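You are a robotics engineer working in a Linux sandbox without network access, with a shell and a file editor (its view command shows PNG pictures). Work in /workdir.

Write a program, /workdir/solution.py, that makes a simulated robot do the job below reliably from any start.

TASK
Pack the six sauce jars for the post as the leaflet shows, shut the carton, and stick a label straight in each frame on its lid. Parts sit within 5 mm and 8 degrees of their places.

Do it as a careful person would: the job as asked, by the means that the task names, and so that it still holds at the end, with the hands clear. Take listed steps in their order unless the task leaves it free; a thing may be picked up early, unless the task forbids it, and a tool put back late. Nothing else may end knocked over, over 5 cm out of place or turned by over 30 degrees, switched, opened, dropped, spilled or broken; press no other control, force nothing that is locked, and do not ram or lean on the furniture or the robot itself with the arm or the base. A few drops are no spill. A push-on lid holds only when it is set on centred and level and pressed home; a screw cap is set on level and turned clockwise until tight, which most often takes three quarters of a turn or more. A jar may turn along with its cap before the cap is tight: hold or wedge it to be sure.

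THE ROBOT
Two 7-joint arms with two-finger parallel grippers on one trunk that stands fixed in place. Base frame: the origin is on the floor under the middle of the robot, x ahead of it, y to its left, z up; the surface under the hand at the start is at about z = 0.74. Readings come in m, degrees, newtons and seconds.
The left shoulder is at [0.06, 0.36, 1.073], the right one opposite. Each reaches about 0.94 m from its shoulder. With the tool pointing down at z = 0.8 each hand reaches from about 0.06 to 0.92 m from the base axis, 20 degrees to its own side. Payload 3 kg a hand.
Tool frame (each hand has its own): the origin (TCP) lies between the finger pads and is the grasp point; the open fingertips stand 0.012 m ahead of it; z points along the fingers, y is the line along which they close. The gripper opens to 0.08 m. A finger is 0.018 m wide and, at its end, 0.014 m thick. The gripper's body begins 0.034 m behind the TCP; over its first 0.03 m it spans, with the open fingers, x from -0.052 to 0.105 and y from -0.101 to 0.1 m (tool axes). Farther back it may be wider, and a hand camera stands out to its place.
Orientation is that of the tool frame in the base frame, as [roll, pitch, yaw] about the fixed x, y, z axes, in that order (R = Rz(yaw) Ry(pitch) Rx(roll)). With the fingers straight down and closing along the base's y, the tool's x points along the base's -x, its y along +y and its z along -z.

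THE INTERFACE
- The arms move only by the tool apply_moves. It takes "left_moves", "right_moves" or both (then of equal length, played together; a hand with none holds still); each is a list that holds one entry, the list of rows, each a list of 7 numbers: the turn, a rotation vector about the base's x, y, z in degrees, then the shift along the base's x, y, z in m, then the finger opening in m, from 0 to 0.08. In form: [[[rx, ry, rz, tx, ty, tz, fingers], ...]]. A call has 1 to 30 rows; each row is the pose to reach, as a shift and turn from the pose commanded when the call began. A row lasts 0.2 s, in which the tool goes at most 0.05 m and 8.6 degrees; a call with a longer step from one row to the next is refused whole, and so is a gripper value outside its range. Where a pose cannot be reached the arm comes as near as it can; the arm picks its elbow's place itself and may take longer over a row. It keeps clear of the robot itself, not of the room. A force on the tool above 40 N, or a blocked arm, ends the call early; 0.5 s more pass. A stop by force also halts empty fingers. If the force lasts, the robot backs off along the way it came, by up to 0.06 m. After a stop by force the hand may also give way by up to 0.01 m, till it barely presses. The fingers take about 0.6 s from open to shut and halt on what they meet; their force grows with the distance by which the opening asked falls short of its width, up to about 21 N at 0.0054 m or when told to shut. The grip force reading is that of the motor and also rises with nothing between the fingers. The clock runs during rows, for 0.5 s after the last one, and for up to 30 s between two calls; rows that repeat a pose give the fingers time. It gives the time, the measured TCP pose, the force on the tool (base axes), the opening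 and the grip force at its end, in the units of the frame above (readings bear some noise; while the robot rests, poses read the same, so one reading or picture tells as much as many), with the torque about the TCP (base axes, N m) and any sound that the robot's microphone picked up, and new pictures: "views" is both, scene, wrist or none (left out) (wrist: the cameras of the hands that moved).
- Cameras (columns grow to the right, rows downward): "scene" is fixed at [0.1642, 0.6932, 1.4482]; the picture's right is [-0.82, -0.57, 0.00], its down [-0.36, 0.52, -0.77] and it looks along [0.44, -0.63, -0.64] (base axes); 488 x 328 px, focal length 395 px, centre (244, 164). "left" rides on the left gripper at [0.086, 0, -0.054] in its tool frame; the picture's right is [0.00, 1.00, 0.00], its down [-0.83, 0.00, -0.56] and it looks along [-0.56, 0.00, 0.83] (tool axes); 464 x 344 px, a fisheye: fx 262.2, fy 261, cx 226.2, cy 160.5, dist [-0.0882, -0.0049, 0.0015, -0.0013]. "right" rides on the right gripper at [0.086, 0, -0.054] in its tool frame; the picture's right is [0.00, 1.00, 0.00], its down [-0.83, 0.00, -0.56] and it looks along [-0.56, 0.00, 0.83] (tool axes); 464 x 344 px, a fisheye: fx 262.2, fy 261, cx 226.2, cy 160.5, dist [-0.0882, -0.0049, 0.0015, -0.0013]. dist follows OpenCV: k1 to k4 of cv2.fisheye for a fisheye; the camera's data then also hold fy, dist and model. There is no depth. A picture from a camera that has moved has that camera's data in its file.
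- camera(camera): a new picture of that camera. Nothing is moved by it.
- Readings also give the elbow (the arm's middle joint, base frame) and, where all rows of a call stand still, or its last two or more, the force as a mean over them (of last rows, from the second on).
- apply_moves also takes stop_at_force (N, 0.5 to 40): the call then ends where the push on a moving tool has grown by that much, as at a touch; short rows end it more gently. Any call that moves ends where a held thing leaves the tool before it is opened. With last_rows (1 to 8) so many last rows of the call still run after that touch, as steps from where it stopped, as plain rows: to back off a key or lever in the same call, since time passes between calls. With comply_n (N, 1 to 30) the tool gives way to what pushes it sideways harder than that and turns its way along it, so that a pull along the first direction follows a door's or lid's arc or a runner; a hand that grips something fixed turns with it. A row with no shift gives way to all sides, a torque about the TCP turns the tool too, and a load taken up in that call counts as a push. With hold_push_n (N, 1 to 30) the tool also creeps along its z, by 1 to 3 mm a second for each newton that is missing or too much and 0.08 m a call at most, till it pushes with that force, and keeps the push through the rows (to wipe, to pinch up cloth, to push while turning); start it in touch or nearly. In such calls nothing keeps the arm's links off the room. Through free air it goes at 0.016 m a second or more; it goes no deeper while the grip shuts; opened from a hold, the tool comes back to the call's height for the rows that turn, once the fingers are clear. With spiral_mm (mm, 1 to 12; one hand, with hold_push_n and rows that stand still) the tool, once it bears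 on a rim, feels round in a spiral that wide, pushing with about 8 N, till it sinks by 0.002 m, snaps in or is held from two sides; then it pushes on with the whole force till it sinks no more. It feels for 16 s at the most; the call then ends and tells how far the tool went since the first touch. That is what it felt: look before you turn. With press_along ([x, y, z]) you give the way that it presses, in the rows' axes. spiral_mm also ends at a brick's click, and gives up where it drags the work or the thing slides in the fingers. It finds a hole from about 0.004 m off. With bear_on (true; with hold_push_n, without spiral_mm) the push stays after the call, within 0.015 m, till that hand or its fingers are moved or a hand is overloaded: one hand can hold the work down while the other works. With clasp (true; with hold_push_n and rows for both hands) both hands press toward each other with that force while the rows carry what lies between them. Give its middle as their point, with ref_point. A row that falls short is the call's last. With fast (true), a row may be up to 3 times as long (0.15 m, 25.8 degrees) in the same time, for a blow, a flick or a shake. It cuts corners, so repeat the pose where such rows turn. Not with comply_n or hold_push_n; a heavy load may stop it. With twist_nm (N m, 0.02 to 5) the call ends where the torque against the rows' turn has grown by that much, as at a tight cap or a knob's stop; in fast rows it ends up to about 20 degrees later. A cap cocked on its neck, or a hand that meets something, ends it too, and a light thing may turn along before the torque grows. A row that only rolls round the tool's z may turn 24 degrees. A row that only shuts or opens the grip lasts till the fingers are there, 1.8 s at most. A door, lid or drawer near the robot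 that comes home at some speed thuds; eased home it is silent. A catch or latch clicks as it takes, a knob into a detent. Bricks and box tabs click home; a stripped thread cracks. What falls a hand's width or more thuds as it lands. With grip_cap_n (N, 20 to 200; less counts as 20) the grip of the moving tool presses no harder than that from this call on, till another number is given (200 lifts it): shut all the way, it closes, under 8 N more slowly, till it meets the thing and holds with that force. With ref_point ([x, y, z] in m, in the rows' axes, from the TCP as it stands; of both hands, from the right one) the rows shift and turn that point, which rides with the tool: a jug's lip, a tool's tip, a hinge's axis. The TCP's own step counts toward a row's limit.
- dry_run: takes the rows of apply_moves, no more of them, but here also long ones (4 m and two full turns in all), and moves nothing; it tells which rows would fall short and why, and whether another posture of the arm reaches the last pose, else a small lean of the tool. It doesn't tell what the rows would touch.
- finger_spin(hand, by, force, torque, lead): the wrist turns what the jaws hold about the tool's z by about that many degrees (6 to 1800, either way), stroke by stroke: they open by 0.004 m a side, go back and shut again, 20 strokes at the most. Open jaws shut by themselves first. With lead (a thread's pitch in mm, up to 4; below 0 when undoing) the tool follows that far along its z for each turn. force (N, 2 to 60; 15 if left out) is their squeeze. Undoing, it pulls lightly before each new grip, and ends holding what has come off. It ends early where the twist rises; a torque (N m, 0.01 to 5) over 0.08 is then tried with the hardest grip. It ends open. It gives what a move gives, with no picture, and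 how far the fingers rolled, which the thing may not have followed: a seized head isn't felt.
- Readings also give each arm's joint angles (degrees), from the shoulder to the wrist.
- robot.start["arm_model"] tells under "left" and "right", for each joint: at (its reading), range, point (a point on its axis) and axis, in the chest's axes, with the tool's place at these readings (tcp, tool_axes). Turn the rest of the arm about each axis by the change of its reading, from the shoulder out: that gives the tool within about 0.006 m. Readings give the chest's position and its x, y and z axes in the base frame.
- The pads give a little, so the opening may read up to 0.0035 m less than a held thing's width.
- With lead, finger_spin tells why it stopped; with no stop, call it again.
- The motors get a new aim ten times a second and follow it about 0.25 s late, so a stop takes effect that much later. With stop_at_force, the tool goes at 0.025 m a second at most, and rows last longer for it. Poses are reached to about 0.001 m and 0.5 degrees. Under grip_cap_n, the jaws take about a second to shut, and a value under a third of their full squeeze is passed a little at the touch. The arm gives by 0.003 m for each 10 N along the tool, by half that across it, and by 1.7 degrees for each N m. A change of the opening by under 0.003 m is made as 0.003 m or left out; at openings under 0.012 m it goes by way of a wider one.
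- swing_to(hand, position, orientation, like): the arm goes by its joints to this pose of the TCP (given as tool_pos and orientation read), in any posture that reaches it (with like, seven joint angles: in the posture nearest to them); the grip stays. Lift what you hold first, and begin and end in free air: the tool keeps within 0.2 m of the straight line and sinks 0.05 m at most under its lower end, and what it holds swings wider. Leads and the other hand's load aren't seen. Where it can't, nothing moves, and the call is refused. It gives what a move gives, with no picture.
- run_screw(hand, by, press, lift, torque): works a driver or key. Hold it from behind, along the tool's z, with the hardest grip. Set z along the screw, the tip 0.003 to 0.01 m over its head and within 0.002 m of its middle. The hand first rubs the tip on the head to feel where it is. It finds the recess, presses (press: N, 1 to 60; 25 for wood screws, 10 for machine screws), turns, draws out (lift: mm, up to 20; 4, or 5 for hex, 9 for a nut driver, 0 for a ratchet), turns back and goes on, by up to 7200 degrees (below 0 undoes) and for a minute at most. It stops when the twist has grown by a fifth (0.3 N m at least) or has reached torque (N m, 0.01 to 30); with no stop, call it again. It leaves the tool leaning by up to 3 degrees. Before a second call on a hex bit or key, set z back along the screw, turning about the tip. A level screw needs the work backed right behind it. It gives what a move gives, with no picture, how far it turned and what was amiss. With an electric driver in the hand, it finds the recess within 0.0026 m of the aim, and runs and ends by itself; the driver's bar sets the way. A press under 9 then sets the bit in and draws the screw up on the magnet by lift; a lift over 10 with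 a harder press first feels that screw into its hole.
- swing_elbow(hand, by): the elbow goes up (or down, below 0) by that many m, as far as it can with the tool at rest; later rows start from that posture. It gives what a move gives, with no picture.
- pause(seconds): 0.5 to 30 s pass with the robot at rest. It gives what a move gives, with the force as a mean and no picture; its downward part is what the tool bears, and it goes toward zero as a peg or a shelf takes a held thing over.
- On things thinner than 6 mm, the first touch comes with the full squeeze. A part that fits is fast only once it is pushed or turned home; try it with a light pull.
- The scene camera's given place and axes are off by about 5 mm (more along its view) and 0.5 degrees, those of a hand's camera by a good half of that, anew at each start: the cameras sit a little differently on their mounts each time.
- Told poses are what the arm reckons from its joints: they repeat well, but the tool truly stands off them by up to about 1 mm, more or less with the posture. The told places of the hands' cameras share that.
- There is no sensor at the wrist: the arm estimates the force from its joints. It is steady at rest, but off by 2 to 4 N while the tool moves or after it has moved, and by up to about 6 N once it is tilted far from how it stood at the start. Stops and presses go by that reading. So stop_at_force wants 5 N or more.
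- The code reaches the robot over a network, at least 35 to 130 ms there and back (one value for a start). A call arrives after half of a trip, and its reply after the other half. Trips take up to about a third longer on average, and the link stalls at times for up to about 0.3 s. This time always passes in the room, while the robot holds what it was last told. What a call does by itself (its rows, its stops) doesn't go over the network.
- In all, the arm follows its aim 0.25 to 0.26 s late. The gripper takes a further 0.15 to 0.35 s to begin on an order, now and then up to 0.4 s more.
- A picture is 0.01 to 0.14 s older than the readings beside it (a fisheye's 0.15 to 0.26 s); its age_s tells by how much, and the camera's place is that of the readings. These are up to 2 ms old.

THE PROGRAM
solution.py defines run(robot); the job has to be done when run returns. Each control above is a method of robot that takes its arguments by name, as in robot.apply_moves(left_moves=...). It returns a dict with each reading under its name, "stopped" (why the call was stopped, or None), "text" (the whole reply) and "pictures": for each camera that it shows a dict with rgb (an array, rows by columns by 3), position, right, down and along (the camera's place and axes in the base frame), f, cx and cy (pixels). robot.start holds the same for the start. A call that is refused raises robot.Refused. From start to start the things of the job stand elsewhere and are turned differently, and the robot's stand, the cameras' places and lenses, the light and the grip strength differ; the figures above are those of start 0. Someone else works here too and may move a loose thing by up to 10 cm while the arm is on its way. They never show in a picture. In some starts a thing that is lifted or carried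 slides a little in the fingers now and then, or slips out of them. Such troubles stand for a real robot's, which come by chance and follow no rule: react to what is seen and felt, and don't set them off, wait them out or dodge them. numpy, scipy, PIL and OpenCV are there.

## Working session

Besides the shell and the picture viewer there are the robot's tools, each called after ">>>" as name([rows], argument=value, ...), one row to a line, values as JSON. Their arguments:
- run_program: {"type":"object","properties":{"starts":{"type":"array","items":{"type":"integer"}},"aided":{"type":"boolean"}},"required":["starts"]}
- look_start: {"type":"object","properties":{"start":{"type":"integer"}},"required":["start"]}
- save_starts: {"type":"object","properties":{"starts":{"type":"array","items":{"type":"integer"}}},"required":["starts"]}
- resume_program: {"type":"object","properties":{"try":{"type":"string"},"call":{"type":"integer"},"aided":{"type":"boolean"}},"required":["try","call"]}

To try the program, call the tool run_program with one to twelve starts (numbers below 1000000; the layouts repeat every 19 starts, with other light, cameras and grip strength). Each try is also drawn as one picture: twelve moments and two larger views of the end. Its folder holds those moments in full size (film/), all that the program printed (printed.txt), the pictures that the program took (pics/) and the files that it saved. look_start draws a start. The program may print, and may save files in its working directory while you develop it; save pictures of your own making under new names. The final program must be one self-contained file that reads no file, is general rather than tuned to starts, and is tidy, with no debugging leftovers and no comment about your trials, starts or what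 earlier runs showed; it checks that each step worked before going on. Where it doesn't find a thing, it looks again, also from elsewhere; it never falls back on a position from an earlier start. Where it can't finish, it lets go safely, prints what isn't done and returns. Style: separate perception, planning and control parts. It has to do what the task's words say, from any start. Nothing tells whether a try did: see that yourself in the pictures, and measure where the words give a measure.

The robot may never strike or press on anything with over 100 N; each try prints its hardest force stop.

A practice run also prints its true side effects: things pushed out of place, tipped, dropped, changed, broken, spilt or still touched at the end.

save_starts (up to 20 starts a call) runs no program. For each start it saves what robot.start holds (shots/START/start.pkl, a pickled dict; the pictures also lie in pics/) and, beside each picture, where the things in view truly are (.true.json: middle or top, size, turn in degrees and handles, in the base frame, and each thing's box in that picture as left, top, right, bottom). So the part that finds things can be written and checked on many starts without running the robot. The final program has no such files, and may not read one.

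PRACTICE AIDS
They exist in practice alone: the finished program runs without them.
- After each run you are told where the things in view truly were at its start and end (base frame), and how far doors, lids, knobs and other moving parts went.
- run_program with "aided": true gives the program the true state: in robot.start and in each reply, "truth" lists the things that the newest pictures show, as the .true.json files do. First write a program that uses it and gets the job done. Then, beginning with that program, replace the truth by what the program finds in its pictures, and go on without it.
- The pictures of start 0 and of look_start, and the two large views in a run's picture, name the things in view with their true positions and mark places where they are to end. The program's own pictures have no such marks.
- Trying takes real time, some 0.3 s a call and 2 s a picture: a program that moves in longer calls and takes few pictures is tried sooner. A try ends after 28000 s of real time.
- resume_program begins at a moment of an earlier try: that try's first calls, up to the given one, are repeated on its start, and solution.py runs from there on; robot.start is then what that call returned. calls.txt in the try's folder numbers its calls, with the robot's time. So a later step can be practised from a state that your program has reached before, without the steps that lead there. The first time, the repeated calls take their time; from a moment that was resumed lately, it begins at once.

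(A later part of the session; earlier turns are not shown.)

```bash
cd /workdir; wc -l dev/p*.py; cat dev/p5_job.py
```

```text
   80 dev/p0_geom.py
  462 dev/p1_view.py
  175 dev/p2_things.py
  174 dev/p2b_bench.py
  404 dev/p3_plan.py
  117 dev/p4_control.py
  484 dev/p5_job.py
 1896 total


# ---------------------------------------------------------------------------
# Control 2: both arms, getting about the bench and looking at it
# ---------------------------------------------------------------------------

TRIES = 6
LOOK_HEIGHT = BENCH + 0.125


class Hands:
    """One arm is busy at a time. The other one rests, or watches it with its camera."""

    def __init__(self, robot, bench):
        self.arms, self.bench = {side: Arm(robot, side) for side in SIDES}, bench
        self.busy, self.idle = self.arms.values()
        self.watching = False

    @property
    def loaded(self):
        """The arm that holds something, or None."""
        return next((arm for arm in self.arms.values() if arm.load is not None), None)

    def travel(self, arm, goal, opening=WIDE_OPEN):
        """Go by a clear way; empty fingers take the given opening."""
        opening = opening if arm.load is None else None
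        obstacles = Obstacles(self.bench.besides(arm.load))
        route = plan_route(arm.side, arm.aim, goal, arm.columns(opening), obstacles)
        arm.move(*route, pace=CRUISE if arm.load is None else CARRY, opening=opening)

    def use(self, side):
        """The arm on this side, once the other one is out of its way."""
        if side != self.busy.side:
            self.busy, self.idle = self.idle, self.busy
        self.watching = False
        if np.abs(self.idle.aim - rest_pose(self.idle.side)).max() > 0.02:
            self.travel(self.idle, rest_pose(self.idle.side))
        return self.busy

    def set_down(self, pose, tool):
        """Let the held thing go at a pose, which it has with the tool at the given one, and rise."""
        arm = self.use(self.loaded.side)
        thing = arm.load
        self.travel(arm, raised(tool, 0.05))
        arm.move(raised(tool, 0.015), raised(tool, -0.001), pace=SLOW, guard=7)
        arm.let_go(min(arm.opening + 0.018, WIDE_OPEN))
        thing.pose = pose
        arm.move(raised(arm.aim, 0.07), pace=RISE)

    def put_back(self):
        self.set_down(self.loaded.source, self.loaded.taken_at)

    def back_off(self, arm):
        """Rise clear with what is still held, or with open fingers."""
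        for _ in range(2):
            with contextlib.suppress(Setback):
                if arm.load is not None and not arm.holds():
                    self.bench.note_fall(arm.load, arm.source)
                    arm.unload()
                if arm.load is None and arm.opening < 0.05:
                    arm.set_fingers(arm.opening + 0.014)
                arm.move(raised(arm.pose, max(LOOK_HEIGHT - arm.pose[2, 3], 0.01)), pace=SLOW)
                return

    @contextlib.contextmanager
    def recovering(self):
        """A setback ends the block, and leaves the hands ready for another try."""
        try:
            yield
        except Setback as setback:
            print(f"Setback: {setback}.")
            for arm in self.busy, self.idle:
                self.back_off(arm)

    def withdraw(self):
        """Put back whatever is still held, and take both hands clear."""
        for _ in range(TRIES):
            with self.recovering():
                if self.loaded:
                    self.put_back()
                self.use(self.busy.side)
                self.use(self.idle.side)
                return

    def views(self):
        return [self.busy.look()] + ([self.idle.watch(self.busy)] if self.watching else [])

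    def view_of(self, place, distance, swing):
        """A list with one picture of a place, or with none if the busy arm cannot get there."""
        arm = self.use(self.busy.side)
        pose = plan_viewpoint(arm.side, place, distance, swing, Obstacles(self.bench.besides(arm.load)))
        if pose is None:
            return []
        self.travel(arm, pose)
        return [arm.look()]

    def sweep(self):
        """Pictures of the whole bench, as far as empty hands can take them."""
        views = []
        for side in (side for side in SIDES if self.arms[side].load is None):
            arm = self.use(side)
            for pose in sweep_poses(side):
                self.travel(arm, pose)
                views.append(arm.look())
        return views

    def post_watcher(self):
        """Bring the idle hand's camera to where it sees the busy hand's load over the parcel."""
        hand = hand_as_thing(self.busy.pose, self.busy.opening)
        pose = plan_watch(self.idle.side, hand, self.busy.load, self.bench.parcel, self.bench.things)
        if pose is not None:
            self.watching = True
            with contextlib.suppress(Setback):      # a view from short of that pose will do
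                self.travel(self.idle, pose)

    def take_stock(self):
        """Find all things of the job, with closer looks at doubtful ones."""
        views = self.sweep()
        for _ in range(3):
            doubtful = self.bench.take_stock(views)
            if not doubtful:
                break
            for thing in doubtful[:3]:
                self.use(min(SIDES, key=lambda side: abs(np.linalg.norm(thing.place - SHOULDERS[side]) - 0.55)))
                views += self.view_of(thing.place, 0.28, 0)

    def calibrate(self, side):
        """Learn how a hand's camera sits, from pictures of the foam pad taken from three sides."""
        pad, mount = self.bench.one(PAD), self.arms[side].mount
        for _ in range(TRIES):
            with self.recovering():
                self.use(side)
                views = [view for swing in (-70, 0, 70) for view in self.view_of(pad.place, 0.22, swing)]
                before = pad.pose, mount.pose
                fit([pad], views, others=self.bench.things, reaches=WIDE_FIT, mounts=[mount])
                if pad.support > 0.85:
                    return
                pad.pose, mount.pose = before
                self.locate(pad)
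        raise Unfinished(f"the {side} camera could not be calibrated")

    def locate(self, thing):
        """Find a thing from where the busy arm is, else from elsewhere. Returns the picture if the first one did."""
        bench, view, views = self.bench, self.busy.look(), []
        if bench.confirm(thing, [view]) or bench.search(thing, [view], 0.15):
            return view
        for swing in (0, -60, 60):
            fresh = self.view_of(thing.place, 0.30, swing)
            if fresh and (bench.confirm(thing, fresh) or bench.search(thing, fresh, 0.22)):
                return None
            views += fresh
        if (views and bench.search(thing, views, 0.15, perched=True)) or bench.search(thing, self.sweep(), 1.0):
            return None
        raise Unfinished(f"the {thing.shape.name} cannot be found")

    def locate_parcel(self):
        """Find the parcel under the held thing; returns the pictures that show it."""
        parcel, views = self.bench.parcel, self.views()
        if self.bench.confirm(parcel, views) or self.bench.search(parcel, views, 0.15):
            return views
        self.use(self.idle.side)
        self.locate(parcel)
        raise Setback(f"the {parcel.shape.name} was hidden or has been moved")


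# ---------------------------------------------------------------------------
# Control 3: bringing parts to their seats
# ---------------------------------------------------------------------------

class Packer:
    def __init__(self, hands):
        self.hands, self.bench = hands, hands.bench

    def plan(self, part, goal):
        return plan_transfer(part, goal, self.bench.besides(part), self.hands.busy.side)

    def next_part(self, shape, goal):
        """The loose part that lies in or on the parcel, else the nearest one that a hand can bring to the goal."""
        def distance(part):
            return flat_distance(part.pose, self.bench.parcel.pose)

        parts = sorted(self.bench.loose(shape), key=distance)
        return next((part for part in parts if distance(part) < 0.11 or self.plan(part, goal)), parts[0])

    def approach(self, part, goal):
        """Bring a hand over a part, for a grasp that also suits its goal; returns the grasp and a picture."""
        view = None
        for _ in range(TRIES):
            plan = self.plan(part, goal)
            if plan is None:
                break
            arm, tool = self.hands.use(plan.side), part.pose @ turn(Z, plan.turn) @ plan.grasp
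            above = raised(tool, max(LOOK_HEIGHT - tool[2, 3], 0.06))
            if view is not None and flat_distance(arm.pose, above) < 0.02 and (arm.pose[:3, 0] @ above[:3, 0]) > 0.8:
                part.pose = part.pose @ turn(Z, plan.turn)
                arm.move(above, raised(tool, 0.032), pace=CARRY)
                return plan.grasp, view
            self.hands.travel(arm, above, HANDLING[part.shape].approach)
            view = self.hands.locate(part)
            for moved in self.bench.review([view], part.place) if view else []:
                with contextlib.suppress(Unfinished):
                    self.hands.locate(moved)
        raise Setback(f"the {part.shape.name} is not where the hand can take it")

    def pick(self, part, goal):
        """Take a part and lift it a little."""
        tool_in_part, view = self.approach(part, goal)
        arm, way = self.hands.busy, HANDLING[part.shape]
        before, views = part.pose, [arm.look()]
        if not self.bench.confirm(part, views) or flat_distance(before, part.pose) > 4 * MM:
            raise Setback(f"the {part.shape.name} is no longer under the hand")
        self.bench.confirm(part, views + [view])
        tool = part.pose @ tool_in_part
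        if not arm.move(raised(tool, 0.030), tool, pace=SLOW, guard=7):
            raise Setback(f"the fingers met something at the {part.shape.name}")
        arm.set_fingers(way.squeeze)
        if not arm.take(part, inverse(tool_in_part), way.width):
            raise Setback(f"the fingers did not get hold of the {part.shape.name}")
        arm.move(raised(arm.aim, 0.02), pace=SLOW)

    def best_turn(self, goal):
        """The turn that the held part best has at a goal."""
        arm = self.hands.busy
        way = HANDLING[arm.load.shape]
        cost, angle = best_turn(arm.side, raised(goal, way.drop), inverse(arm.grip), way.turns, way.release,
                                Obstacles(self.bench.besides(arm.load)))
        if not np.isfinite(cost):
            raise Setback(f"the hand cannot bring the {arm.load.shape.name} to its place")
        return turn(Z, angle)

    def fetch(self, part, goal):
        """Take a part in a grasp that suits its goal. A fallen or distant one is first stood on a free spot."""
        if self.plan(part, goal) is None:
            spot = plan_stopover(part, goal, self.bench.besides(part), self.bench.spots, self.hands.busy.side)
            if spot is None:
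                raise Unfinished(f"no hand can bring the {part.shape.name} to its place")
            self.pick(part, spot)
            spot = spot @ self.best_turn(spot)
            self.hands.set_down(spot, spot @ inverse(self.hands.busy.grip))
        self.pick(part, goal)

    def carry(self, seat, watched):
        """Bring the held part high over its seat; returns its turn there."""
        arm = self.hands.use(self.hands.loaded.side)
        turned = self.best_turn(seat.pose)
        tops = [apply(thing.pose, thing.shape.tops)[:, 2].max() for thing in self.bench.packed]
        over = raised(seat.pose @ turned, max([*tops, BENCH + 0.064]) + 0.016 - seat.pose[2, 3])
        self.hands.travel(arm, over @ inverse(arm.grip))
        if watched:
            self.hands.post_watcher()
        return turned

    def aim(self, seat, watched):
        """Bring the held part right over the mouth of its seat, by pictures that show both; returns its turn."""
        turned, arm = self.carry(seat, watched), self.hands.busy
        part, way = arm.load, HANDLING[arm.load.shape]
        for attempt in range(8):
            views = self.hands.locate_parcel()
            if not self.bench.fit_held(part, seat.base, views, arm.pose, arm.pinch):
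                raise Setback(f"the {part.shape.name} cannot be seen over its place")
            arm.grip = inverse(arm.pose) @ part.pose
            over = raised(seat.pose @ turned, way.mouth + 0.006)
            aside, high, lean = misfit(part.shape, part.pose, over)
            if aside < way.play * (1 + attempt / 4) and high < 4 * MM and lean < 2:
                return turned
            if aside > 15 * MM:
                turned = self.carry(seat, watched)
            elif not arm.move(*(raised(over, up) @ inverse(arm.grip) for up in (max(high, 0) / 2, 0)), pace=SLOW, guard=7):
                break
        raise Setback(f"the {part.shape.name} cannot be lined up with its place")

    def insert(self, seat, watched):
        """Lower the held part till it is home, let go and rise."""
        turned, arm = self.aim(seat, watched), self.hands.busy
        part, way = arm.load, HANDLING[arm.load.shape]
        path = [seat.pose @ step @ turned @ inverse(arm.grip) for step in way_in(part.shape)]
        arm.move(*path, pace=CREEP, guard=way.push)
        if 2.5 * MM < arm.pose[2, 3] - path[-1][2, 3] < way.snug:
            arm.move(path[-1], pace=CREEP, guard=2 * way.push)
        short = arm.pose[2, 3] - path[-1][2, 3]
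        if short > 5 * MM:
            arm.move(raised(arm.pose, way.mouth + 0.012 - short), pace=SLOW)
            raise Setback(f"the {part.shape.name} does not go in")
        arm.let_go(way.release)
        arm.move(raised(arm.aim, 0.06), pace=RISE)

    def sits(self, part, seat):
        """Whether a part that left the fingers sits in its seat; in doubt, it is looked at from the sides too."""
        if flat_distance(part.pose, seat.pose) > 0.03:
            return False
        turned = turn(Z, 180 * (part.pose[:3, 0] @ seat.pose[:3, 0] < 0))
        views = self.hands.views()
        for swing in (None, -50, 50):
            if swing is not None:
                views += self.hands.view_of(seat.pose[:3, 3] + 0.04 * Z, 0.22, swing)
            part.pose = seat.pose @ turned
            seen = self.bench.fit_seated(part, seat.base, views)
            aside, high, lean = misfit(part.shape, part.pose, seat.pose @ turned)
            if seen and aside < 4 * MM and high < 4 * MM and lean < 6:
                part.pose = upright(*part.place[:2], seat.pose[2, 3], yaw_of(part.pose))
                return True
        return False

    def pack_one(self, shape, seats):
        """Put a part in the first of the free seats; returns the seat in which it is then seen."""
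        hands = self.hands
        for attempt in range(TRIES):
            with hands.recovering():
                if hands.loaded and attempt % 3 == 2:
                    hands.put_back()
                if not hands.loaded:
                    part = self.next_part(shape, seats[0].pose)
                    self.fetch(part, seats[0].pose)
                self.insert(seats[0], HANDLING[shape].watched or attempt > 0)
            with hands.recovering():
                if not hands.loaded:
                    seat = min(seats, key=lambda seat: flat_distance(seat.pose, part.pose))
                    if self.sits(part, seat):
                        self.bench.mark_packed(part)
                        return seat
                    hands.locate(part)
        raise Unfinished(f"the {shape.name} could not be put in its place")

    def pack(self, shape, seats):
        while seats:
            filled = self.pack_one(shape, seats)
            seats = [seat for seat in seats if seat is not filled]


# ---------------------------------------------------------------------------
# Control 4: sticking labels
# ---------------------------------------------------------------------------

PINCHED_LABEL = 0.0002, 0.002       # the range of the opening's reading while a label is held


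class Labeller:
    def __init__(self, hands):
        self.hands, self.bench = hands, hands.bench

    def approach(self, label, frame):
        """Bring a hand over the label's tab; returns the moves that it is to make."""
        others = [thing for thing in self.bench.things if thing.shape not in (FEEDER, ADDRESS, FRAGILE)]
        for _ in range(TRIES):
            moves = plan_label(label, frame.pose, others)
            if moves is None:
                raise Unfinished(f"no hand can reach the {label.shape.name}")
            arm, before = self.hands.use(moves.side), label.pose
            self.hands.travel(arm, label.pose @ moves.under_tab(0, moves.JAW, 14, 50), moves.JAW * MM)
            if self.hands.locate(label) and flat_distance(before, label.pose) < 6 * MM:
                return moves
        raise Setback(f"the {label.shape.name} does not stay in one place")

    def pinch_tab(self, label, moves):
        """Bend the tab up with the lower finger and shut the fingers on it; returns whether they hold it."""
        arm, bend = self.hands.busy, moves.slope - 10

        def under(*how):
            return label.pose @ moves.under_tab(*how)

        if not arm.move(*(under(0, moves.JAW, back, up) for back, up in ((14, 45), (14, 0), (2, 0))), pace=SLOW, guard=7):
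            return False
        arm.move(*(under(angle, moves.JAW) for angle in np.arange(10, bend + 1, 5)), pace=(0.003, 2))
        for gap in span(moves.JAW, 0, FINGER_STEP / MM)[1:]:
            arm.set_fingers(gap * MM, under(moves.slope - 10 * gap / moves.JAW, gap))
        arm.set_fingers(0.0)
        return arm.take(label, moves.grip, PINCHED_LABEL)

    def peel(self, label, frame):
        """Take a label off the feeder; returns the moves for laying it."""
        moves = self.approach(label, frame)
        arm, start = self.hands.busy, label.pose
        if not self.pinch_tab(label, moves):
            arm.set_fingers(max(arm.asked, 0.014))
            arm.move(shift(*(-0.025 * start[:3, 1])) @ arm.aim, pace=SLOW)
            raise Setback(f"the fingers did not get hold of the {label.shape.name}")
        arm.move(*(start @ moves.peeled(angle) for angle in np.arange(10, moves.slope + 1, 5)),
                 start @ moves.peeled(moves.slope, 30), pace=PEEL)
        return moves.for_laying()

    def aim(self, frame, moves):
        """Bring the held label over its frame; returns the change of the tool's poses that makes up for any slide."""
        arm = self.hands.use(self.hands.loaded.side)
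        label, before = arm.load, frame.pose
        self.hands.travel(arm, frame.pose @ moves.hanging())
        self.hands.post_watcher()
        views = self.hands.locate_parcel()
        if flat_distance(before, frame.pose) > 15 * MM:
            raise Setback("the parcel has been moved")
        self.bench.fit_held(label, frame.base, views, arm.pose, arm.pinch)
        arm.grip = inverse(arm.pose) @ label.pose
        return arm.pinch @ inverse(arm.grip)

    def lay(self, frame, moves):
        """Set the label's far end down and roll the rest onto the lid, up to the tab."""
        slide, arm = self.aim(frame, moves), self.hands.busy
        arm.move(frame.pose @ moves.peeled(moves.slope, 16) @ slide, pace=CARRY)
        arm.move(*(frame.pose @ moves.peeled(angle) @ slide for angle in (moves.slope, 55, 45, 35, 25, 15, 8)), pace=PEEL)
        arm.move(frame.pose @ moves.laid(moves.overlap(arm.grip)) @ slide, pace=CREEP, guard=7)

    def let_go(self, frame, moves):
        """The tab sticks to the lower finger: the upper one holds the label down while that one pulls free."""
        arm = self.hands.busy
        label, overlap = arm.load, moves.overlap(arm.grip)
        (over, gap), (down, _) = (moves.holding_down(overlap, height) for height in (3, -4))
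        arm.unload()
        arm.open_one_finger(gap, moves.upper)
        arm.move(frame.pose @ over, pace=CREEP)
        arm.move(frame.pose @ down, pace=CREEP, guard=7)
        arm.open_one_finger(0.05, -moves.upper)
        arm.move(raised(arm.aim, 0.09), pace=RISE)
        arm.set_fingers(0.0)
        if arm.take(label, arm.pinch, PINCHED_LABEL):
            raise Setback(f"the {label.shape.name} stuck to the fingers")

    def press_on(self, label, frame, moves):
        """Press each third of a laid label down with the fingertips; returns whether it is then seen in its frame."""
        arm = self.hands.busy
        for third in (1, 0, -1):
            arm.move(frame.pose @ moves.dab(third, 25), frame.pose @ moves.dab(third, 6), pace=CARRY, opening=0.0)
            arm.move(frame.pose @ moves.dab(third, -6), pace=CREEP, guard=10)
            arm.move(frame.pose @ moves.dab(third, 25), pace=SLOW)
        arm.move(frame.pose @ moves.dab(0, 60), pace=CARRY)
        views = self.hands.views()
        self.bench.confirm(frame.base, views)
        label.pose = frame.pose
        seen = self.bench.confirm(label, views)
        return seen and flat_distance(label.pose, frame.pose) < 5 * MM and abs(yaw_of(inverse(frame.pose) @ label.pose)) < 8

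    def stick(self, shape, frame):
        """Returns whether the label is seen straight in its frame."""
        hands, label = self.hands, self.bench.one(shape)
        for _ in range(TRIES):
            with hands.recovering():
                if not hands.loaded:
                    moves = self.peel(label, frame)
                self.lay(frame, moves)
                self.let_go(frame, moves)
            if not hands.loaded and flat_distance(label.pose, frame.pose) < 0.04:
                break
        else:
            raise Unfinished(f"the {shape.name} could not be brought to its frame")
        straight = False
        for _ in range(2):
            with hands.recovering():
                straight = straight or self.press_on(label, frame, moves)
        self.bench.mark_packed(label)
        return straight


# ---------------------------------------------------------------------------
# The job
# ---------------------------------------------------------------------------

def leaflet_steps(hands, flaws):
    """Does the job; yields the name of each step before it begins."""
    bench, packer, labeller = hands.bench, Packer(hands), Labeller(hands)
    yield "finding the things"
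    hands.take_stock()
    for side in reversed(SIDES):
        hands.calibrate(side)
    for step, shape, offsets in (("the foam pad", PAD, [PAD_SEAT]), ("the long divider", LONG, [LONG_SEAT]),
                                 ("the short dividers", SHORT, SHORT_SEATS), ("the net sleeves", SLEEVE, CELL_SEATS)):
        yield step
        packer.pack(shape, [Seat(bench.parcel, offset) for offset in offsets])
    yield "the jars"
    packer.pack(JAR, [Seat(thing, np.eye(4)) for thing in bench.packed if thing.shape is SLEEVE])
    yield "the lid"
    packer.pack(LID, [Seat(bench.parcel, LID_SEAT)])
    for shape, offset in LABEL_FRAMES:
        yield f"the {shape.name}"
        if not labeller.stick(shape, Seat(bench.parcel, offset)):
            flaws.append(f"the {shape.name} is not seen straight in its frame")


def run(robot):
    hands, step, flaws = Hands(robot, Bench()), None, []
    try:
        for step in leaflet_steps(hands, flaws):
            print(f"Step: {step}.")
    except (Setback, Unfinished) as trouble:
        flaws.append(f"{step} and what follows, as {trouble}")
    hands.withdraw()
    print(f"Not done: {'; '.join(flaws)}." if flaws else "The parcel is packed, shut and labelled.")
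```

```bash
cd /workdir; cat dev/p3_plan.py
```

```text
# ---------------------------------------------------------------------------
# Planning 1: reach, clearance and routes
# ---------------------------------------------------------------------------

SIDES = "left", "right"
SHOULDERS = {"left": np.array([0.06, 0.36, 1.073]), "right": np.array([0.06, -0.36, 1.073])}
ROLL_MIDDLE = {"left": -45.0, "right": 45.0}        # of the last joint, from the arm's bearing
CAMERA_PLACE, CAMERA_AXIS = np.array([0.086, 0, -0.054]), np.array([-0.563, 0, 0.826])
WIDE_OPEN, HANDS_APART = 0.08, 0.225
HAND_EXTRAS = np.array([(87, 0, 20, 20, -38), (50, 0, 20, 12, -55),         # camera and its stalk
                        (-41, 0, 11, 22, -38), (-13, 0, 65, 78, -108)]) * MM    # plug and wrist


def tool_pose(place, yaw=0.0, lean=(0, 0, 0)):
    """Fingers down and turned by yaw, then leant by a rotation vector."""
    return shift(*place) @ turn(lean, 1.0) @ turn(Z, yaw) @ DOWN


def bearing(side, place):
    way = place - SHOULDERS[side]
    return np.degrees(np.arctan2(way[1], way[0]))


def split_pose(side, pose):
    """Place, yaw and lean of a tool pose; the yaw lies within the range of the last joint."""
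    axis = np.cross(-Z, pose[:3, 2])
    lean = unit(axis) * np.degrees(np.arctan2(np.linalg.norm(axis), -pose[2, 2]))
    middle = bearing(side, pose[:3, 3] - 0.2 * pose[:3, 2]) + ROLL_MIDDLE[side]
    return np.r_[pose[:3, 3], middle + wrap(yaw_of(turn(lean, -1.0) @ pose @ DOWN) - middle), lean]


def steps_between(side, start, goal, stride, spin):
    """Even steps to the goal, none longer than stride (m) and spin (degrees)."""
    first = split_pose(side, start)
    change = split_pose(side, goal) - first
    count = max(np.linalg.norm(change[:3]) / stride, (abs(change[3]) + np.linalg.norm(change[4:])) / spin, 1)
    shares = np.linspace(0, 1, 1 + int(np.ceil(count)))[1:]
    return [tool_pose(part[:3], part[3], part[4:]) for part in first + shares[:, None] * change]


def roll_of(side, pose):
    """How far the last joint is turned from the middle of its range."""
    return split_pose(side, pose)[3] - bearing(side, pose[:3, 3] - 0.2 * pose[:3, 2]) - ROLL_MIDDLE[side]


def reach_margin(side, pose):
    """How far a pose lies within the arm's reach, in m; a degree of roll counts as 2 mm."""
    axis = pose[:3, 2]
    flange = pose[:3, 3] - 0.207 * axis - SHOULDERS[side]
    wrist = flange - 0.088 * unit(flange - (flange @ axis) * axis)
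    return min(0.712 - np.linalg.norm(wrist), np.linalg.norm(wrist[:2]) - 0.195,
               (148 - abs(roll_of(side, pose))) * 2 * MM)


def hand_columns(opening, load=None):
    """The hand and its load as columns that reach back along the tool: middle x y, half x y, front z."""
    columns = [(*middle[:2], *half[:2], middle[2] + half[2]) for middle, half in hand_blocks(opening)]
    columns += list(HAND_EXTRAS)
    if load is not None:
        shape, grip = load
        points = apply(grip, np.vstack([shape.tops, shape.tops * (1, 1, 0)]))
        low, high = points.min(axis=0), points.max(axis=0)
        columns.append((*(low + high)[:2] / 2, *(high - low)[:2] / 2, high[2]))
    return np.array(columns)


class Obstacles:
    """Points on the tops of things."""

    def __init__(self, things):
        clouds = [apply(thing.pose, thing.shape.tops) for thing in things]
        self.count, self.points = len(clouds), np.vstack([np.zeros((0, 3)), *clouds])
        self.owners = np.repeat(np.arange(self.count), [len(cloud) for cloud in clouds]).astype(int)

    def gaps(self, pose, columns):
        """The gap between the hand and each thing, 0.1 m at most."""
        near = (np.abs(self.points[:, :2] - pose[:2, 3]) < 0.22).all(axis=1)
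        local = apply(inverse(pose), self.points[near])[:, None]
        sideways = (np.abs(local[..., :2] - columns[:, :2]) - columns[:, 2:4]).max(axis=-1)
        gaps = np.full(self.count + 1, 0.1)
        np.minimum.at(gaps, self.owners[near], np.maximum(sideways, local[..., 2] - columns[:, 4]).min(axis=1))
        return gaps


def height_over_bench(pose, columns):
    lowest = columns[:, [0, 1, 4]] @ pose[2, :3] - columns[:, 2:4] @ np.abs(pose[2, :2])
    return pose[2, 3] + lowest.min() - BENCH


def strain(side, poses, columns, obstacles):
    """How awkward it is to hold the hand in these poses; endless if it cannot be done."""
    margin = min(reach_margin(side, pose) for pose in poses)
    if margin < 0 or min(height_over_bench(pose, columns) for pose in poses) < 1.5 * MM:
        return np.inf
    gaps = np.min([obstacles.gaps(pose, columns) for pose in poses], axis=0)
    if gaps.min() < 1.5 * MM:
        return np.inf
    roll = roll_of(side, poses[0]) + ROLL_MIDDLE[side]
    pointing, outward = poses[0][:2, 2], unit(poses[0][:2, 3] - SHOULDERS[side][:2])
    leaning = (pointing @ pointing) ** 2 * (2.5 - 2 * unit(pointing) @ outward)
    return 2 * np.exp(-gaps / (4 * MM)).sum() + np.exp(-margin / (15 * MM)) + 0.08 * (roll / 90) ** 2 + leaning


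def plan_route(side, start, goal, columns, obstacles):
    """Waypoints that rise, cross and sink, as low and direct as clearance and reach allow."""
    best, best_cost, best_gap = None, np.inf, 0.0
    detours = itertools.product(np.arange(0, 0.2, 0.015), (0, 0.06, 0.12, 0.18, -0.08))
    for rise, pull in sorted(detours, key=lambda detour: 2 * detour[0] + abs(detour[1])):
        if 2 * rise + abs(pull) >= best_cost:
            break
        height = max(start[2, 3], goal[2, 3]) + rise
        first, last = (raised(pose, height - pose[2, 3]) for pose in (start, goal))
        corners = [first, last]
        if pull:
            far = max(first[0, 3], last[0, 3]) - pull
            corners[1:1] = [shift(x=-pull if pull < 0 else min(far - pose[0, 3], 0)) @ pose for pose in corners]
        path = [first] + [pose for a, b in zip(corners, corners[1:]) for pose in steps_between(side, a, b, 0.02, 10)]
        gap = min(obstacles.gaps(pose, columns).min() for pose in path)
        margin = min(reach_margin(side, pose) for pose in path)
        cost = 2 * rise + abs(pull) + 40 * max(14 * MM - gap, 0) + 20 * max(-margin, 0)
        if cost < best_cost:
            best, best_cost, best_gap = corners + [goal], cost, gap
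    if best_gap < 1 * MM:
        raise Setback("there is no clear way for the hand")
    return best


def camera_aimed(target, distance, heading, lean):
    """The tool pose whose camera faces the heading and looks straight at the target."""
    pose = turn(Z, heading) @ turn(Y, -lean) @ DOWN
    return shift(*(target - apply(pose, CAMERA_PLACE + distance * CAMERA_AXIS))) @ pose


def plan_viewpoint(side, target, distance, swing, obstacles):
    """A pose from which to look at a place, swung round it from the arm's own side; or None."""
    options = []
    for lean, more in itertools.product((0, -12, 12, -24, 24), (1.0, 1.25, 1.5)):
        pose = camera_aimed(target, distance * more, bearing(side, target) + swing, lean)
        if pose[2, 3] > BENCH + 0.12:
            cost = strain(side, [pose], hand_columns(WIDE_OPEN), obstacles)
            options.append((cost + 0.1 * (lean / 12) ** 2 + more, pose))
    cost, pose = min(options, key=lambda option: option[0])
    return pose if np.isfinite(cost) else None


def plan_watch(side, hand, load, base, things):
    """Where the idle hand's camera sees most of a held thing and of a corner of its base; or None."""
    obstacles, options = Obstacles(things), []
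    marks = [apply(thing.pose, thing.shape.points) for thing in (load, base)]
    target = (marks[0].mean(axis=0) + marks[1].mean(axis=0)) / 2
    for heading, lean, distance in itertools.product((30, 40, 50, 60, 70), (21, 29, 37), (0.33, 0.38, 0.43)):
        heading *= 1 if side == "right" else -1
        pose = camera_aimed(target, distance, heading, lean)
        if flat_distance(pose, hand.pose) < HANDS_APART:
            continue
        eye, cost = apply(pose, CAMERA_PLACE), strain(side, [pose], hand_columns(WIDE_OPEN), obstacles)
        blockers = [hand] + [thing for thing in things if thing not in (load, base) and thing.place[2] < BENCH + MM]
        for points, weight in zip(marks, (2, 1)):
            cost += weight * np.any([thing.hides(eye, points, 0) for thing in blockers], axis=0).mean()
        options.append((cost + 2 * distance + 0.4 * np.cos(np.radians(2 * (heading - yaw_of(base.pose)))) ** 2, pose))
    cost, pose = min(options, key=lambda option: option[0], default=(np.inf, None))
    return pose if np.isfinite(cost) else None


def rest_pose(side):
    return tool_pose((0.42, 0.50 if side == "left" else -0.46, 1.04))


def sweep_poses(side):
    """Poses from which the two hand cameras together see the whole bench."""
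    stops = {"left": ((0.43, 0.25, 10), (0.58, 0.10, 5), (0.72, 0.34, 0)),
             "right": ((0.41, -0.18, 10), (0.72, -0.20, 0), (0.56, -0.30, 5))}
    return [tool_pose((x, y, 1.045), 0, lean * Y) for x, y, lean in stops[side]]


# ---------------------------------------------------------------------------
# Planning 2: how each part is taken, and where it goes
# ---------------------------------------------------------------------------

@dataclass
class Handling:
    """How a kind of part is handled; lengths are in m."""

    grasps: list            # tool poses in the part's frame, each with a price
    turns: tuple            # turns about its upright axis that make no difference
    approach: float         # finger openings: coming in, holding, letting go
    squeeze: float
    release: float
    width: tuple            # the range of the opening's reading while it is held
    mouth: float            # height above its seat at which it starts to enter
    push: float             # force (N) that ends the way in
    play: float             # how well it has to be aimed
    watched: bool           # whether the other hand's camera helps to aim it
    drop: float = 0.0       # it is let go so much higher, where the fingers cannot follow
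    snug: float = 0.0       # on this last stretch it may bind, and takes a firmer push


def grasp(height, along=0.0, yaw=0.0, tilt=0.0):
    return shift(along * MM, 0, height * MM) @ turn(Z, yaw) @ turn(Y, tilt) @ DOWN


def round_grasps(height, extra=0.0):
    return [(grasp(height + abs(tilt) / 15, tilt=tilt), extra + abs(tilt) / 40)
            for tilt in (0, -8, 8, -16, 16, -24, 24, -32, 32)]


def righting_grasps(height):
    """From the side, for standing up a round part that has fallen over."""
    return [(grasp(height, tilt=tilt), 6 + abs(tilt - 62) / 20) for tilt in (62, 52, 72)]


def divider_grasps(offsets):
    return [(grasp(height, sense * along), (height - 30) / 8 + along / 150)
            for along in offsets for sense in (-1, 1) for height in (30, 33, 36)]


ANY_TURN, HALF_TURN = tuple(range(0, 360, 15)), (0, 180)
HANDLING = {
    PAD: Handling([(grasp(14), 0), (grasp(15), 0.15), (grasp(16), 0.6)], HALF_TURN, 0.048, 0.024, 0.046,
                  (0.015, 0.040), 0.042, 7, 0.0012, True),
    LONG: Handling(divider_grasps((0, 14, 28, 50, 68)), HALF_TURN, 0.018, 0.0, 0.018,
                   (0.0012, 0.005), 0.032, 8, 0.0015, True, snug=0.020),
    SHORT: Handling(divider_grasps((17, 28, 40)), HALF_TURN, 0.018, 0.0, 0.018,
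                    (0.0012, 0.005), 0.034, 8, 0.0015, True, snug=0.015),
    SLEEVE: Handling(round_grasps(45) + round_grasps(50, 2.5) + righting_grasps(38), ANY_TURN, 0.068, 0.048, 0.060,
                     (0.038, 0.056), 0.034, 7, 0.0025, False, drop=0.005),
    JAR: Handling(round_grasps(63) + righting_grasps(48), ANY_TURN, 0.060, 0.030, 0.054,
                  (0.038, 0.047), 0.048, 7, 0.0015, False),
    LID: Handling([(grasp(94, yaw=yaw), 0) for yaw in (90, -90)], (0,), 0.040, 0.0, 0.040,
                  (0.007, 0.014), 0.022, 15, 0.0010, True),
}
PAD_SEAT, LONG_SEAT, LID_SEAT = shift(z=4 * MM), shift(z=14 * MM), shift(z=24 * MM)
SHORT_SEATS = [upright(side * 31.5 * MM, 0, 14 * MM, side * 90) for side in (-1, 1)]
CELL_SEATS = [shift(x * MM, y * MM, 14 * MM) for x in (-63, 0, 63) for y in (31.5, -31.5)]
LABEL_FRAMES = (ADDRESS, shift(-55 * MM, 0, 67.2 * MM)), (FRAGILE, shift(55 * MM, 0, 67.2 * MM))


@dataclass(eq=False)
class Seat:
    """Where a part belongs, in the frame of the thing that takes it."""

    base: Thing
    offset: np.ndarray

    @property
    def pose(self):
        return self.base.pose @ self.offset


@dataclass
class Transfer:
    """An arm, a grasp, and the part's turn when it is taken."""

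    side: str
    grasp: np.ndarray
    turn: float
    cost: float


def best_turn(side, pose, tool_in_part, turns, opening, obstacles):
    """The least strain of a grasp on a part at a pose, and the part's turn that gives it."""
    columns = hand_columns(opening)
    tools = [pose @ turn(Z, angle) @ tool_in_part for angle in turns]
    return min((strain(side, [tool, raised(tool, 0.03), raised(tool, 0.09)], columns, obstacles), angle)
               for tool, angle in zip(tools, turns))


def plan_transfer(thing, goal, others, busy_side):
    """The easiest way for one hand, best the busy one, to take a thing and set it at the goal; or None."""
    way, obstacles, best = HANDLING[thing.shape], Obstacles(others), None
    for (tool_in_part, price), side in itertools.product(way.grasps, SIDES):
        price += 0.2 * (side != busy_side) + 0.4 * ((thing.place[1] > goal[1, 3] - 0.08) != (side == "left"))
        if best and price >= best.cost:
            continue
        taking, angle = best_turn(side, thing.pose, tool_in_part, way.turns, way.approach, obstacles)
        if price + taking >= (best.cost if best else np.inf):
            continue
        leaving, _ = best_turn(side, raised(goal, way.drop), tool_in_part, way.turns, way.release, obstacles)
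        cost = price + taking + leaving
        if cost < (best.cost if best else np.inf):
            best = Transfer(side, tool_in_part, angle, cost)
    return best


def plan_stopover(thing, goal, others, spots, busy_side):
    """The best free spot at which to stand a thing that no hand can bring to its goal at once; or None."""
    obstacles, options = Obstacles(others), []
    footprint = np.array([[0, 0, *thing.shape.tops[:, :2].max(axis=0), 0.2]])
    for spot in spots:
        if obstacles.gaps(spot, footprint).min() > 8 * MM:
            first = plan_transfer(thing, spot, others, busy_side)
            second = first and plan_transfer(Thing(thing.shape, spot), goal, others, first.side)
            if second:
                options.append((first.cost + second.cost, spot))
    return min(options, key=lambda option: option[0])[1] if options else None


def way_in(shape):
    """A part's poses, from its seat, on the way in.

    A divider has little play between the walls. It dips one end in, brings that against
    the wall, which nudges the carton into line, and only then lowers the other end.
    """
    if shape not in (LONG, SHORT):
        return [shift(z=HANDLING[shape].drop - 1.5 * MM)]
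    dip = turn(Y, np.degrees(4.5 * MM / shape.tops[:, 0].max()))
    return [shift(x * MM, 0, z * MM) @ slant for x, z, slant in (
        (-2.5, 39, dip), (-2.5, 31.5, dip), (3, 31.5, dip), (3, 26, np.eye(4)), (2, 22, np.eye(4)), (2, -1.5, np.eye(4)))]


def misfit(shape, pose, wanted):
    """The largest sideways and upward miss of a part's underside, and its lean from the wanted pose."""
    offset = inverse(wanted) @ pose
    if shape.period == 0:
        points = np.zeros((1, 3))
    else:
        points = shape.tops * (1, 1, 0)
    miss = apply(offset, points) - points
    return np.linalg.norm(miss[:, :2], axis=1).max(), miss[:, 2].max(), lean_of(offset)


# ---------------------------------------------------------------------------
# Planning 3: peeling a label off by its free end, and laying it down
# ---------------------------------------------------------------------------

class LabelMoves:
    """Tool poses in a label's frame (mm). The fingers slope down towards it and close on its faces.

    The label bends at two creases; its first third, the tab, juts out from the feeder.
    A skew swings the hand sideways in the label's plane, away from what stands near.
    """

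    HALF, THIRD, BITE = 40.0, 26.7, 4.0     # the tab's end lies BITE behind the TCP
    JAW, LAYING_SLOPE = 44.0, 65.0

    def __init__(self, side, slope, skew):
        self.side, self.slope, self.skew = side, slope, skew
        self.upper = 1 if side == "left" else -1        # the upper finger's side, along the tool's y
        corner = 9 * abs(np.sin(np.radians(skew))) + 12 * (np.cos(np.radians(skew)) - 1)
        self.flip = turn(Z, 90 - 90 * self.upper) @ shift(z=-corner * MM) @ turn(Y, skew)
        self.along = np.array([np.cos(np.radians(slope)), -np.sin(np.radians(slope))])
        self.across = np.array([-self.along[1], self.along[0]])

    def for_laying(self):
        return LabelMoves(self.side, self.LAYING_SLOPE, self.skew)

    def tool(self, point, slope=None):
        slope = self.slope if slope is None else slope
        return shift(0, point[0] * MM, point[1] * MM) @ turn(X, 90 - slope) @ DOWN @ self.flip

    @property
    def grip(self):
        """The pose of a straight, held label in the tool frame."""
        return inverse(self.tool((self.BITE - self.HALF, 0), 0))

    def under_tab(self, bend, jaw, back=0.0, up=0.0):
        """The lower finger under the end of the tab, which is bent up by so many degrees."""
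        end = np.array([-np.cos(np.radians(bend)), np.sin(np.radians(bend))]) * self.THIRD
        end += (self.THIRD - self.HALF - back, up)
        return self.tool(end + self.BITE * self.along + jaw / 2 * self.across)

    def peeled(self, angle, up=0.0):
        """Holding the tab while the rest rises at an angle from the label's far end."""
        crease = np.array([-np.cos(np.radians(angle)), np.sin(np.radians(angle))]) * 2 * self.THIRD
        return self.tool(crease + (self.HALF, up) - (self.THIRD - self.BITE) * self.along)

    def hanging(self):
        """The held label hangs straight down over the frame's middle."""
        return self.tool((0, 2 * self.HALF + 24), 90)

    def overlap(self, grip):
        """How far the tab reaches in between the fingertips."""
        return np.clip(12 - apply(self.flip @ grip, -self.HALF * MM * Y)[2] / MM, 4, 23)

    def laid(self, overlap):
        """The label lies on the lid up to its tab, as nearly as it can with the lower finger clear of the lid."""
        clearance = (overlap - self.THIRD) * self.along[1] - 14 * self.along[0]
        return self.peeled(0, max(2 - clearance, -1))

    def holding_down(self, overlap, height):
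        """The upper fingertip over the label's middle, with the tab still leaning on the lower one; and their gap."""
        gap = 6 + np.sqrt(self.THIRD ** 2 - (overlap + 2.5) ** 2)
        return self.tool((self.THIRD - self.HALF + 7 - gap / 2, 14 + height), 94), gap * MM

    def dab(self, third, height):
        return LabelMoves(self.side, 90, 0).tool((third * self.THIRD, 12 + height))


def plan_label(label, frame, others):
    """The moves with the least strain that bring a label from the feeder into its frame; or None."""
    obstacles, options = Obstacles(others), []
    for side, slope, skew in itertools.product(SIDES, (60, 55, 65, 50, 45, 40), (0, -8, 8, -16, 16, -24, 24)):
        taking = LabelMoves(side, slope, skew)
        laying = taking.for_laying()
        cost = strain(side, [label.pose @ taking.under_tab(0, taking.JAW, back) for back in (14, 0)],
                      hand_columns(taking.JAW * MM), obstacles)
        cost += strain(side, [label.pose @ taking.peeled(slope, up) for up in (0, 40)], hand_columns(0), obstacles)
        cost += strain(side, [frame @ laying.peeled(angle) for angle in (8, laying.slope)], hand_columns(0), obstacles)
        cost += strain(side, [frame @ laying.holding_down(16, 10)[0]], hand_columns(0), obstacles)
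        options.append((cost + abs(slope - 60) / 15 + abs(skew) / 40, taking))
    cost, taking = min(options, key=lambda option: option[0])
    return taking if np.isfinite(cost) else None
```

```bash
cd /workdir; cat dev/p4_control.py; cat dev/p0_geom.py; cat dev/xlabel.py; cat dev/build.sh
```

```text
# ---------------------------------------------------------------------------
# Control 1: one arm with its fingers and its camera
# ---------------------------------------------------------------------------

CRUISE, CARRY = (0.04, 8), (0.025, 6)       # paces, in m and degrees a row
RISE, SLOW, PEEL, CREEP = (0.008, 2), (0.005, 2), (0.004, 2), (0.002, 1)
FINGER_STEP = 0.0065


class Arm:
    ROWS = 30

    def __init__(self, robot, side):
        self.robot, self.side, self.mount = robot, side, Correction(MOUNT_SPREAD)
        self._read(robot.start)
        self.aim, self.asked = self.pose, self.opening      # what was last commanded
        self.load = self.grip = None                        # the held thing and its pose in the tool frame
        self.width = self.pinch = None                      # how wide it reads; its pose in the tool frame at first
        self.source = self.taken_at = None                  # its pose and the tool's when it was taken

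    def _read(self, reply):
        self.pose = shift(*reply[self.side + "_tool_pos"])
        self.pose[:3, :3] = Rotation.from_euler("xyz", reply[self.side + "_orientation"], degrees=True).as_matrix()
        self.opening, self.squeeze = reply[self.side + "_opening"], reply[self.side + "_gripper_force"]
        self.stopped = reply["stopped"] or ""

    def _play(self, poses, openings, **options):
        """One call. Rows count from the commanded pose, which is tracked here."""
        rows = [[*Rotation.from_matrix(pose[:3, :3] @ self.aim[:3, :3].T).as_rotvec(degrees=True),
                 *(pose[:3, 3] - self.aim[:3, 3]), opening] for pose, opening in zip(poses, openings)]
        try:
            reply = self.robot.apply_moves(**{self.side + "_moves": [np.array(rows).tolist()]}, **options)
        except self.robot.Refused as refusal:
            raise Setback(f"a move was refused ({refusal})") from refusal
        self._read(reply)
        self.asked = openings[-1]
        fell_short = "out of reach" in reply["text"]
        lag = twist_of(inverse(poses[-1]) @ self.pose)
        self.aim = self.pose if self.stopped or fell_short else nudged(poses[-1], 0.3 * lag)
        if self.load is not None:
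            self.load.pose, self.load.look = self.pose @ self.grip, self.load.shape.squeezed(self.opening)
        if fell_short and np.linalg.norm(lag[:3]) > 3 * MM:
            raise Setback("a pose was out of reach")

    def move(self, *goals, pace=CRUISE, opening=None, guard=None):
        """Go through the goals. With a guard (N), stop at a touch and return False."""
        opening = self.asked if opening is None else opening
        path, last = [], self.aim
        for goal in goals:
            if np.abs(goal - last).max() > 1e-4:
                path += steps_between(self.side, last, goal, *pace) + [goal] * (pace in (CRUISE, CARRY))
            last = goal
        path += [last] * (1 if pace in (CRUISE, CARRY) else 2)
        while path:
            part = path[:self.ROWS]
            self._play(part, [opening] * len(part), **({"stop_at_force": guard} if guard else {}))
            done = len(part)
            if self.load is not None and not self.holds():
                raise Setback(f"the {self.load.shape.name} slipped out of the fingers")
            if "left the tool" in self.stopped:         # also said when a soft thing merely settles
                done = 1 + int(np.argmin([np.abs(pose - self.pose).max() for pose in part]))
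                path[done:done + 1] = steps_between(self.side, self.aim, path[min(done, len(path) - 1)], *pace)
            elif self.stopped and guard:
                return False
            elif self.stopped:
                raise Setback("the hand met something on its way")
            path = path[done:]
        return True

    def set_fingers(self, opening, pose=None):
        """Open or shut, and meanwhile go to a pose that lies close by."""
        goal = self.aim if pose is None else pose
        for _ in range(2):
            poses = [self.aim, goal] + [goal] * (pose is not None)
            self._play(poses, [opening] * len(poses))
            if not self.stopped:
                return

    def open_one_finger(self, opening, side):
        """Open with the finger on one side (of the tool's y) alone; in small steps, as the fingers lag behind the arm."""
        start, first = self.aim, self.asked
        for gap in span(first, opening, FINGER_STEP)[1:]:
            self.set_fingers(gap, start @ shift(y=side * (gap - first) / 2))

    def take(self, thing, grip, width):
        """Note what the shut fingers should now hold; returns whether they do."""
        self.width = width
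        if self.holds():
            self.load, self.grip, self.pinch = thing, grip, grip
            self.source, self.taken_at = thing.pose, self.aim
        return self.load is not None

    def holds(self):
        return self.width[0] <= self.opening <= self.width[1] and self.squeeze > 0.5

    def unload(self):
        self.load.look, self.load = self.load.shape, None

    def let_go(self, opening):
        self.unload()
        self.set_fingers(opening)

    def columns(self, opening=None):
        load = None if self.load is None else (self.load.shape, self.grip)
        return hand_columns(max(self.opening, opening or 0.0), load)

    def look(self):
        picture = self.robot.camera(camera=self.side)["pictures"][self.side]
        return View(picture, self.pose, self.opening, self.mount)

    def watch(self, worker):
        """A picture of what the other arm is doing."""
        view = self.look()
        view.stance.freedom, view.in_the_way = OTHER_ARM_SPREAD, [hand_as_thing(worker.pose, worker.opening)]
        return view
import contextlib
import copy
import itertools
from dataclasses import dataclass

import cv2
import numpy as np
from scipy import ndimage
from scipy.spatial.transform import Rotation

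# ---------------------------------------------------------------------------
# Geometry: poses are 4 x 4 matrices, lengths are in m, angles in degrees
# ---------------------------------------------------------------------------

MM = 0.001
X, Y, Z = np.eye(3)
DOWN = np.diag([-1.0, 1.0, -1.0, 1.0])      # fingers down, hand camera looking ahead


def shift(x=0.0, y=0.0, z=0.0):
    pose = np.eye(4)
    pose[:3, 3] = x, y, z
    return pose


def turn(axis, degrees):
    pose = np.eye(4)
    pose[:3, :3] = Rotation.from_rotvec(np.asarray(axis) * degrees, degrees=True).as_matrix()
    return pose


def upright(x, y, z, yaw=0.0):
    return shift(x, y, z) @ turn(Z, yaw)


def raised(pose, height):
    return shift(z=height) @ pose


def inverse(pose):
    out = np.eye(4)
    out[:3, :3] = pose[:3, :3].T
    out[:3, 3] = -pose[:3, :3].T @ pose[:3, 3]
    return out


def apply(pose, points):
    return np.asarray(points) @ pose[:3, :3].T + pose[:3, 3]


def nudged(pose, twist):
    """The pose after a small shift and turn (radians), both in its own axes."""
    step = shift(*twist[:3])
    step[:3, :3] = Rotation.from_rotvec(twist[3:]).as_matrix()
    return pose @ step


def twist_of(pose):
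    return np.r_[pose[:3, 3], Rotation.from_matrix(pose[:3, :3]).as_rotvec()]


def yaw_of(pose):
    return np.degrees(np.arctan2(pose[1, 0] - pose[0, 1], pose[0, 0] + pose[1, 1]))


def lean_of(pose):
    return np.degrees(np.arccos(np.clip(pose[2, 2], -1, 1)))


def wrap(degrees, period=360.0):
    return (degrees + period / 2) % period - period / 2


def unit(vectors):
    return vectors / np.maximum(np.linalg.norm(vectors, axis=-1, keepdims=True), 1e-12)


def flat_distance(a, b):
    return float(np.linalg.norm(a[:2, 3] - b[:2, 3]))


_BITE2=6.0
_play1=Arm._play
def _play2(self,poses,openings,**kw):
    _play1(self,poses,openings,**kw)
    c=_caller()
    if ('let_go' in c and _T['n']%3==0) or c.startswith('move<let_go'): self.look()
Arm._play=_play2
_ut=LabelMoves.under_tab
def _ut2(self,*a): return _ut(self,*a)@inverse(self.flip)@shift(z=_BITE2*MM)@self.flip
LabelMoves.under_tab=_ut2
def leaflet_steps(hands, flaws):
    bench, labeller = hands.bench, Labeller(hands)
    yield "restore"
    restore(hands); arm=hands.busy; label=bench.one(ADDRESS); moves=LabelMoves('left',65,0); arm.asked=0.0
    assert arm.take(label,moves.grip,PINCHED_LABEL)
    frame=Seat(bench.parcel,LABEL_FRAMES[0][1])
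    labeller.lay(frame,moves); labeller.let_go(frame,moves); print('straight',labeller.press_on(label,frame,moves)); bench.mark_packed(label)
    for shape, offset in LABEL_FRAMES[1:]:
        yield f"the {shape.name}"
        if not labeller.stick(shape, Seat(bench.parcel, offset)):
            flaws.append(f"the {shape.name} is not seen straight in its frame")
#!/bin/bash
cd /workdir
cat dev/p0_geom.py dev/p1_view.py dev/p2_things.py dev/p2b_bench.py dev/p3_plan.py dev/p4_control.py dev/p5_job.py > tmp/sol.py
for f in "$@"; do cat dev/$f.py >> tmp/sol.py; done
python3 -c "compile(open('tmp/sol.py').read(),'s','exec')" && cp tmp/sol.py solution.py && wc -l solution.py
```

```bash
cd /workdir; diff tmp/p3_021.py dev/p3_plan.py; diff tmp/p4_021.py dev/p4_control.py; diff tmp/p5_021.py dev/p5_job.py
```

```text
337d336
<     PARTED, HOVER = 26.0, 1.8
340a340
>         self.upper = 1 if side == "left" else -1        # the upper finger's side, along the tool's y
342c342
<         self.flip = turn(Z, 0 if side == "left" else 180) @ shift(z=-corner * MM) @ turn(Y, skew)
---
>         self.flip = turn(Z, 90 - 90 * self.upper) @ shift(z=-corner * MM) @ turn(Y, skew)
373,383c373,385
<     def letting_go(self, pressed):
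<         """Poses that free the tab from the lower finger, to which it sticks, without lifting the rest.
< 
<         The fingers part a little, with the lower one staying at the tab. Then the hand rocks upright
<         and sinks, till one fingertip hovers over the label and the other, behind it, has bent the tab down.
<         """
<         tip_height = (pressed @ inverse(self.flip) @ shift(z=12 * MM))[2, 3] / MM
<         overlap = np.clip(self.THIRD + tip_height / self.along[1], 8, 22)
<         behind = np.sqrt((self.THIRD + 1) ** 2 - (overlap + self.HOVER) ** 2)
<         parted = [shift(0, *(gap / 2 * self.across + (0, 0.5)) * MM) @ pressed for gap in (8, self.PARTED)]
<         return parted, self.tool((self.THIRD - self.HALF - behind + self.PARTED / 2, 12 + self.HOVER), 90)
---
>     def overlap(self, grip):
>         """How far the tab reaches in between the fingertips."""
>         return np.clip(12 - apply(self.flip @ grip, -self.HALF * MM * Y)[2] / MM, 4, 23)
> 
>     def laid(self, overlap):
>         """The label lies on the lid up to its tab, as nearly as it can with the lower finger clear of the lid."""
>         clearance = (overlap - self.THIRD) * self.along[1] - 14 * self.along[0]
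>         return self.peeled(0, max(2 - clearance, -1))
> 
>     def holding_down(self, overlap, height):
>         """The upper fingertip over the label's middle, with the tab still leaning on the lower one; and their gap."""
>         gap = 6 + np.sqrt(self.THIRD ** 2 - (overlap + 2.5) ** 2)
>         return self.tool((self.THIRD - self.HALF + 7 - gap / 2, 14 + height), 94), gap * MM
399c401
<         cost += strain(side, [raised(frame @ laying.letting_go(laying.peeled(0))[1], 0.008)], hand_columns(0), obstacles)
---
>         cost += strain(side, [frame @ laying.holding_down(16, 10)[0]], hand_columns(0), obstacles)
8a9
> FINGER_STEP = 0.0065
71,72c72,74
<     def move_fingers(self, poses, opening):
<         """Open or shut while passing through poses that lie close together."""
---
>     def set_fingers(self, opening, pose=None):
>         """Open or shut, and meanwhile go to a pose that lies close by."""
>         goal = self.aim if pose is None else pose
73a76
>             poses = [self.aim, goal] + [goal] * (pose is not None)
77d79
<             poses = [poses[-1]] * 2
79,80c81,85
<     def set_fingers(self, opening):
<         self.move_fingers([self.aim] * 2, opening)
---
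>     def open_one_finger(self, opening, side):
>         """Open with the finger on one side (of the tool's y) alone; in small steps, as the fingers lag behind the arm."""
>         start, first = self.aim, self.asked
>         for gap in span(first, opening, FINGER_STEP)[1:]:
>             self.set_fingers(gap, start @ shift(y=side * (gap - first) / 2))
364,365c364,365
<         arm.move_fingers([under(bend + more, gap) for more, gap in ((2, 36), (4, 28), (5, 20), (5, 20))], 0.02)
<         arm.move_fingers([under(bend + more, gap) for more, gap in ((7, 10), (10, 0), (10, 0), (10, 0))], 0.0)
---
>         for gap in span(moves.JAW, 0, FINGER_STEP / MM)[1:]:
>             arm.set_fingers(gap * MM, under(moves.slope - 10 * gap / moves.JAW, gap))
395c395
<         """Set the label's far end down, roll the rest onto the lid, and part the fingers from its tab."""
---
>         """Set the label's far end down and roll the rest onto the lid, up to the tab."""
397d396
<         label = arm.load
400,401c399,405
<         arm.move(frame.pose @ moves.peeled(0, -7) @ slide, pace=(0.001, 1), guard=7)
<         parted, upright_pose = moves.letting_go(inverse(frame.pose) @ arm.pose)
---
>         arm.move(frame.pose @ moves.laid(moves.overlap(arm.grip)) @ slide, pace=CREEP, guard=7)
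> 
>     def let_go(self, frame, moves):
>         """The tab sticks to the lower finger: the upper one holds the label down while that one pulls free."""
>         arm = self.hands.busy
>         label, overlap = arm.load, moves.overlap(arm.grip)
>         (over, gap), (down, _) = (moves.holding_down(overlap, height) for height in (3, -4))
403,407c407,410
<         arm.move(arm.aim)
<         for pose, gap in zip(parted, (8, moves.PARTED)):
<             arm.move_fingers([arm.aim, frame.pose @ pose, frame.pose @ pose], gap * MM)
<         arm.move(frame.pose @ upright_pose, pace=CREEP, guard=7)
<         arm.set_fingers(0.06)
---
>         arm.open_one_finger(gap, moves.upper)
>         arm.move(frame.pose @ over, pace=CREEP)
>         arm.move(frame.pose @ down, pace=CREEP, guard=7)
>         arm.open_one_finger(0.05, -moves.upper)
434a438
>                 self.let_go(frame, moves)
```

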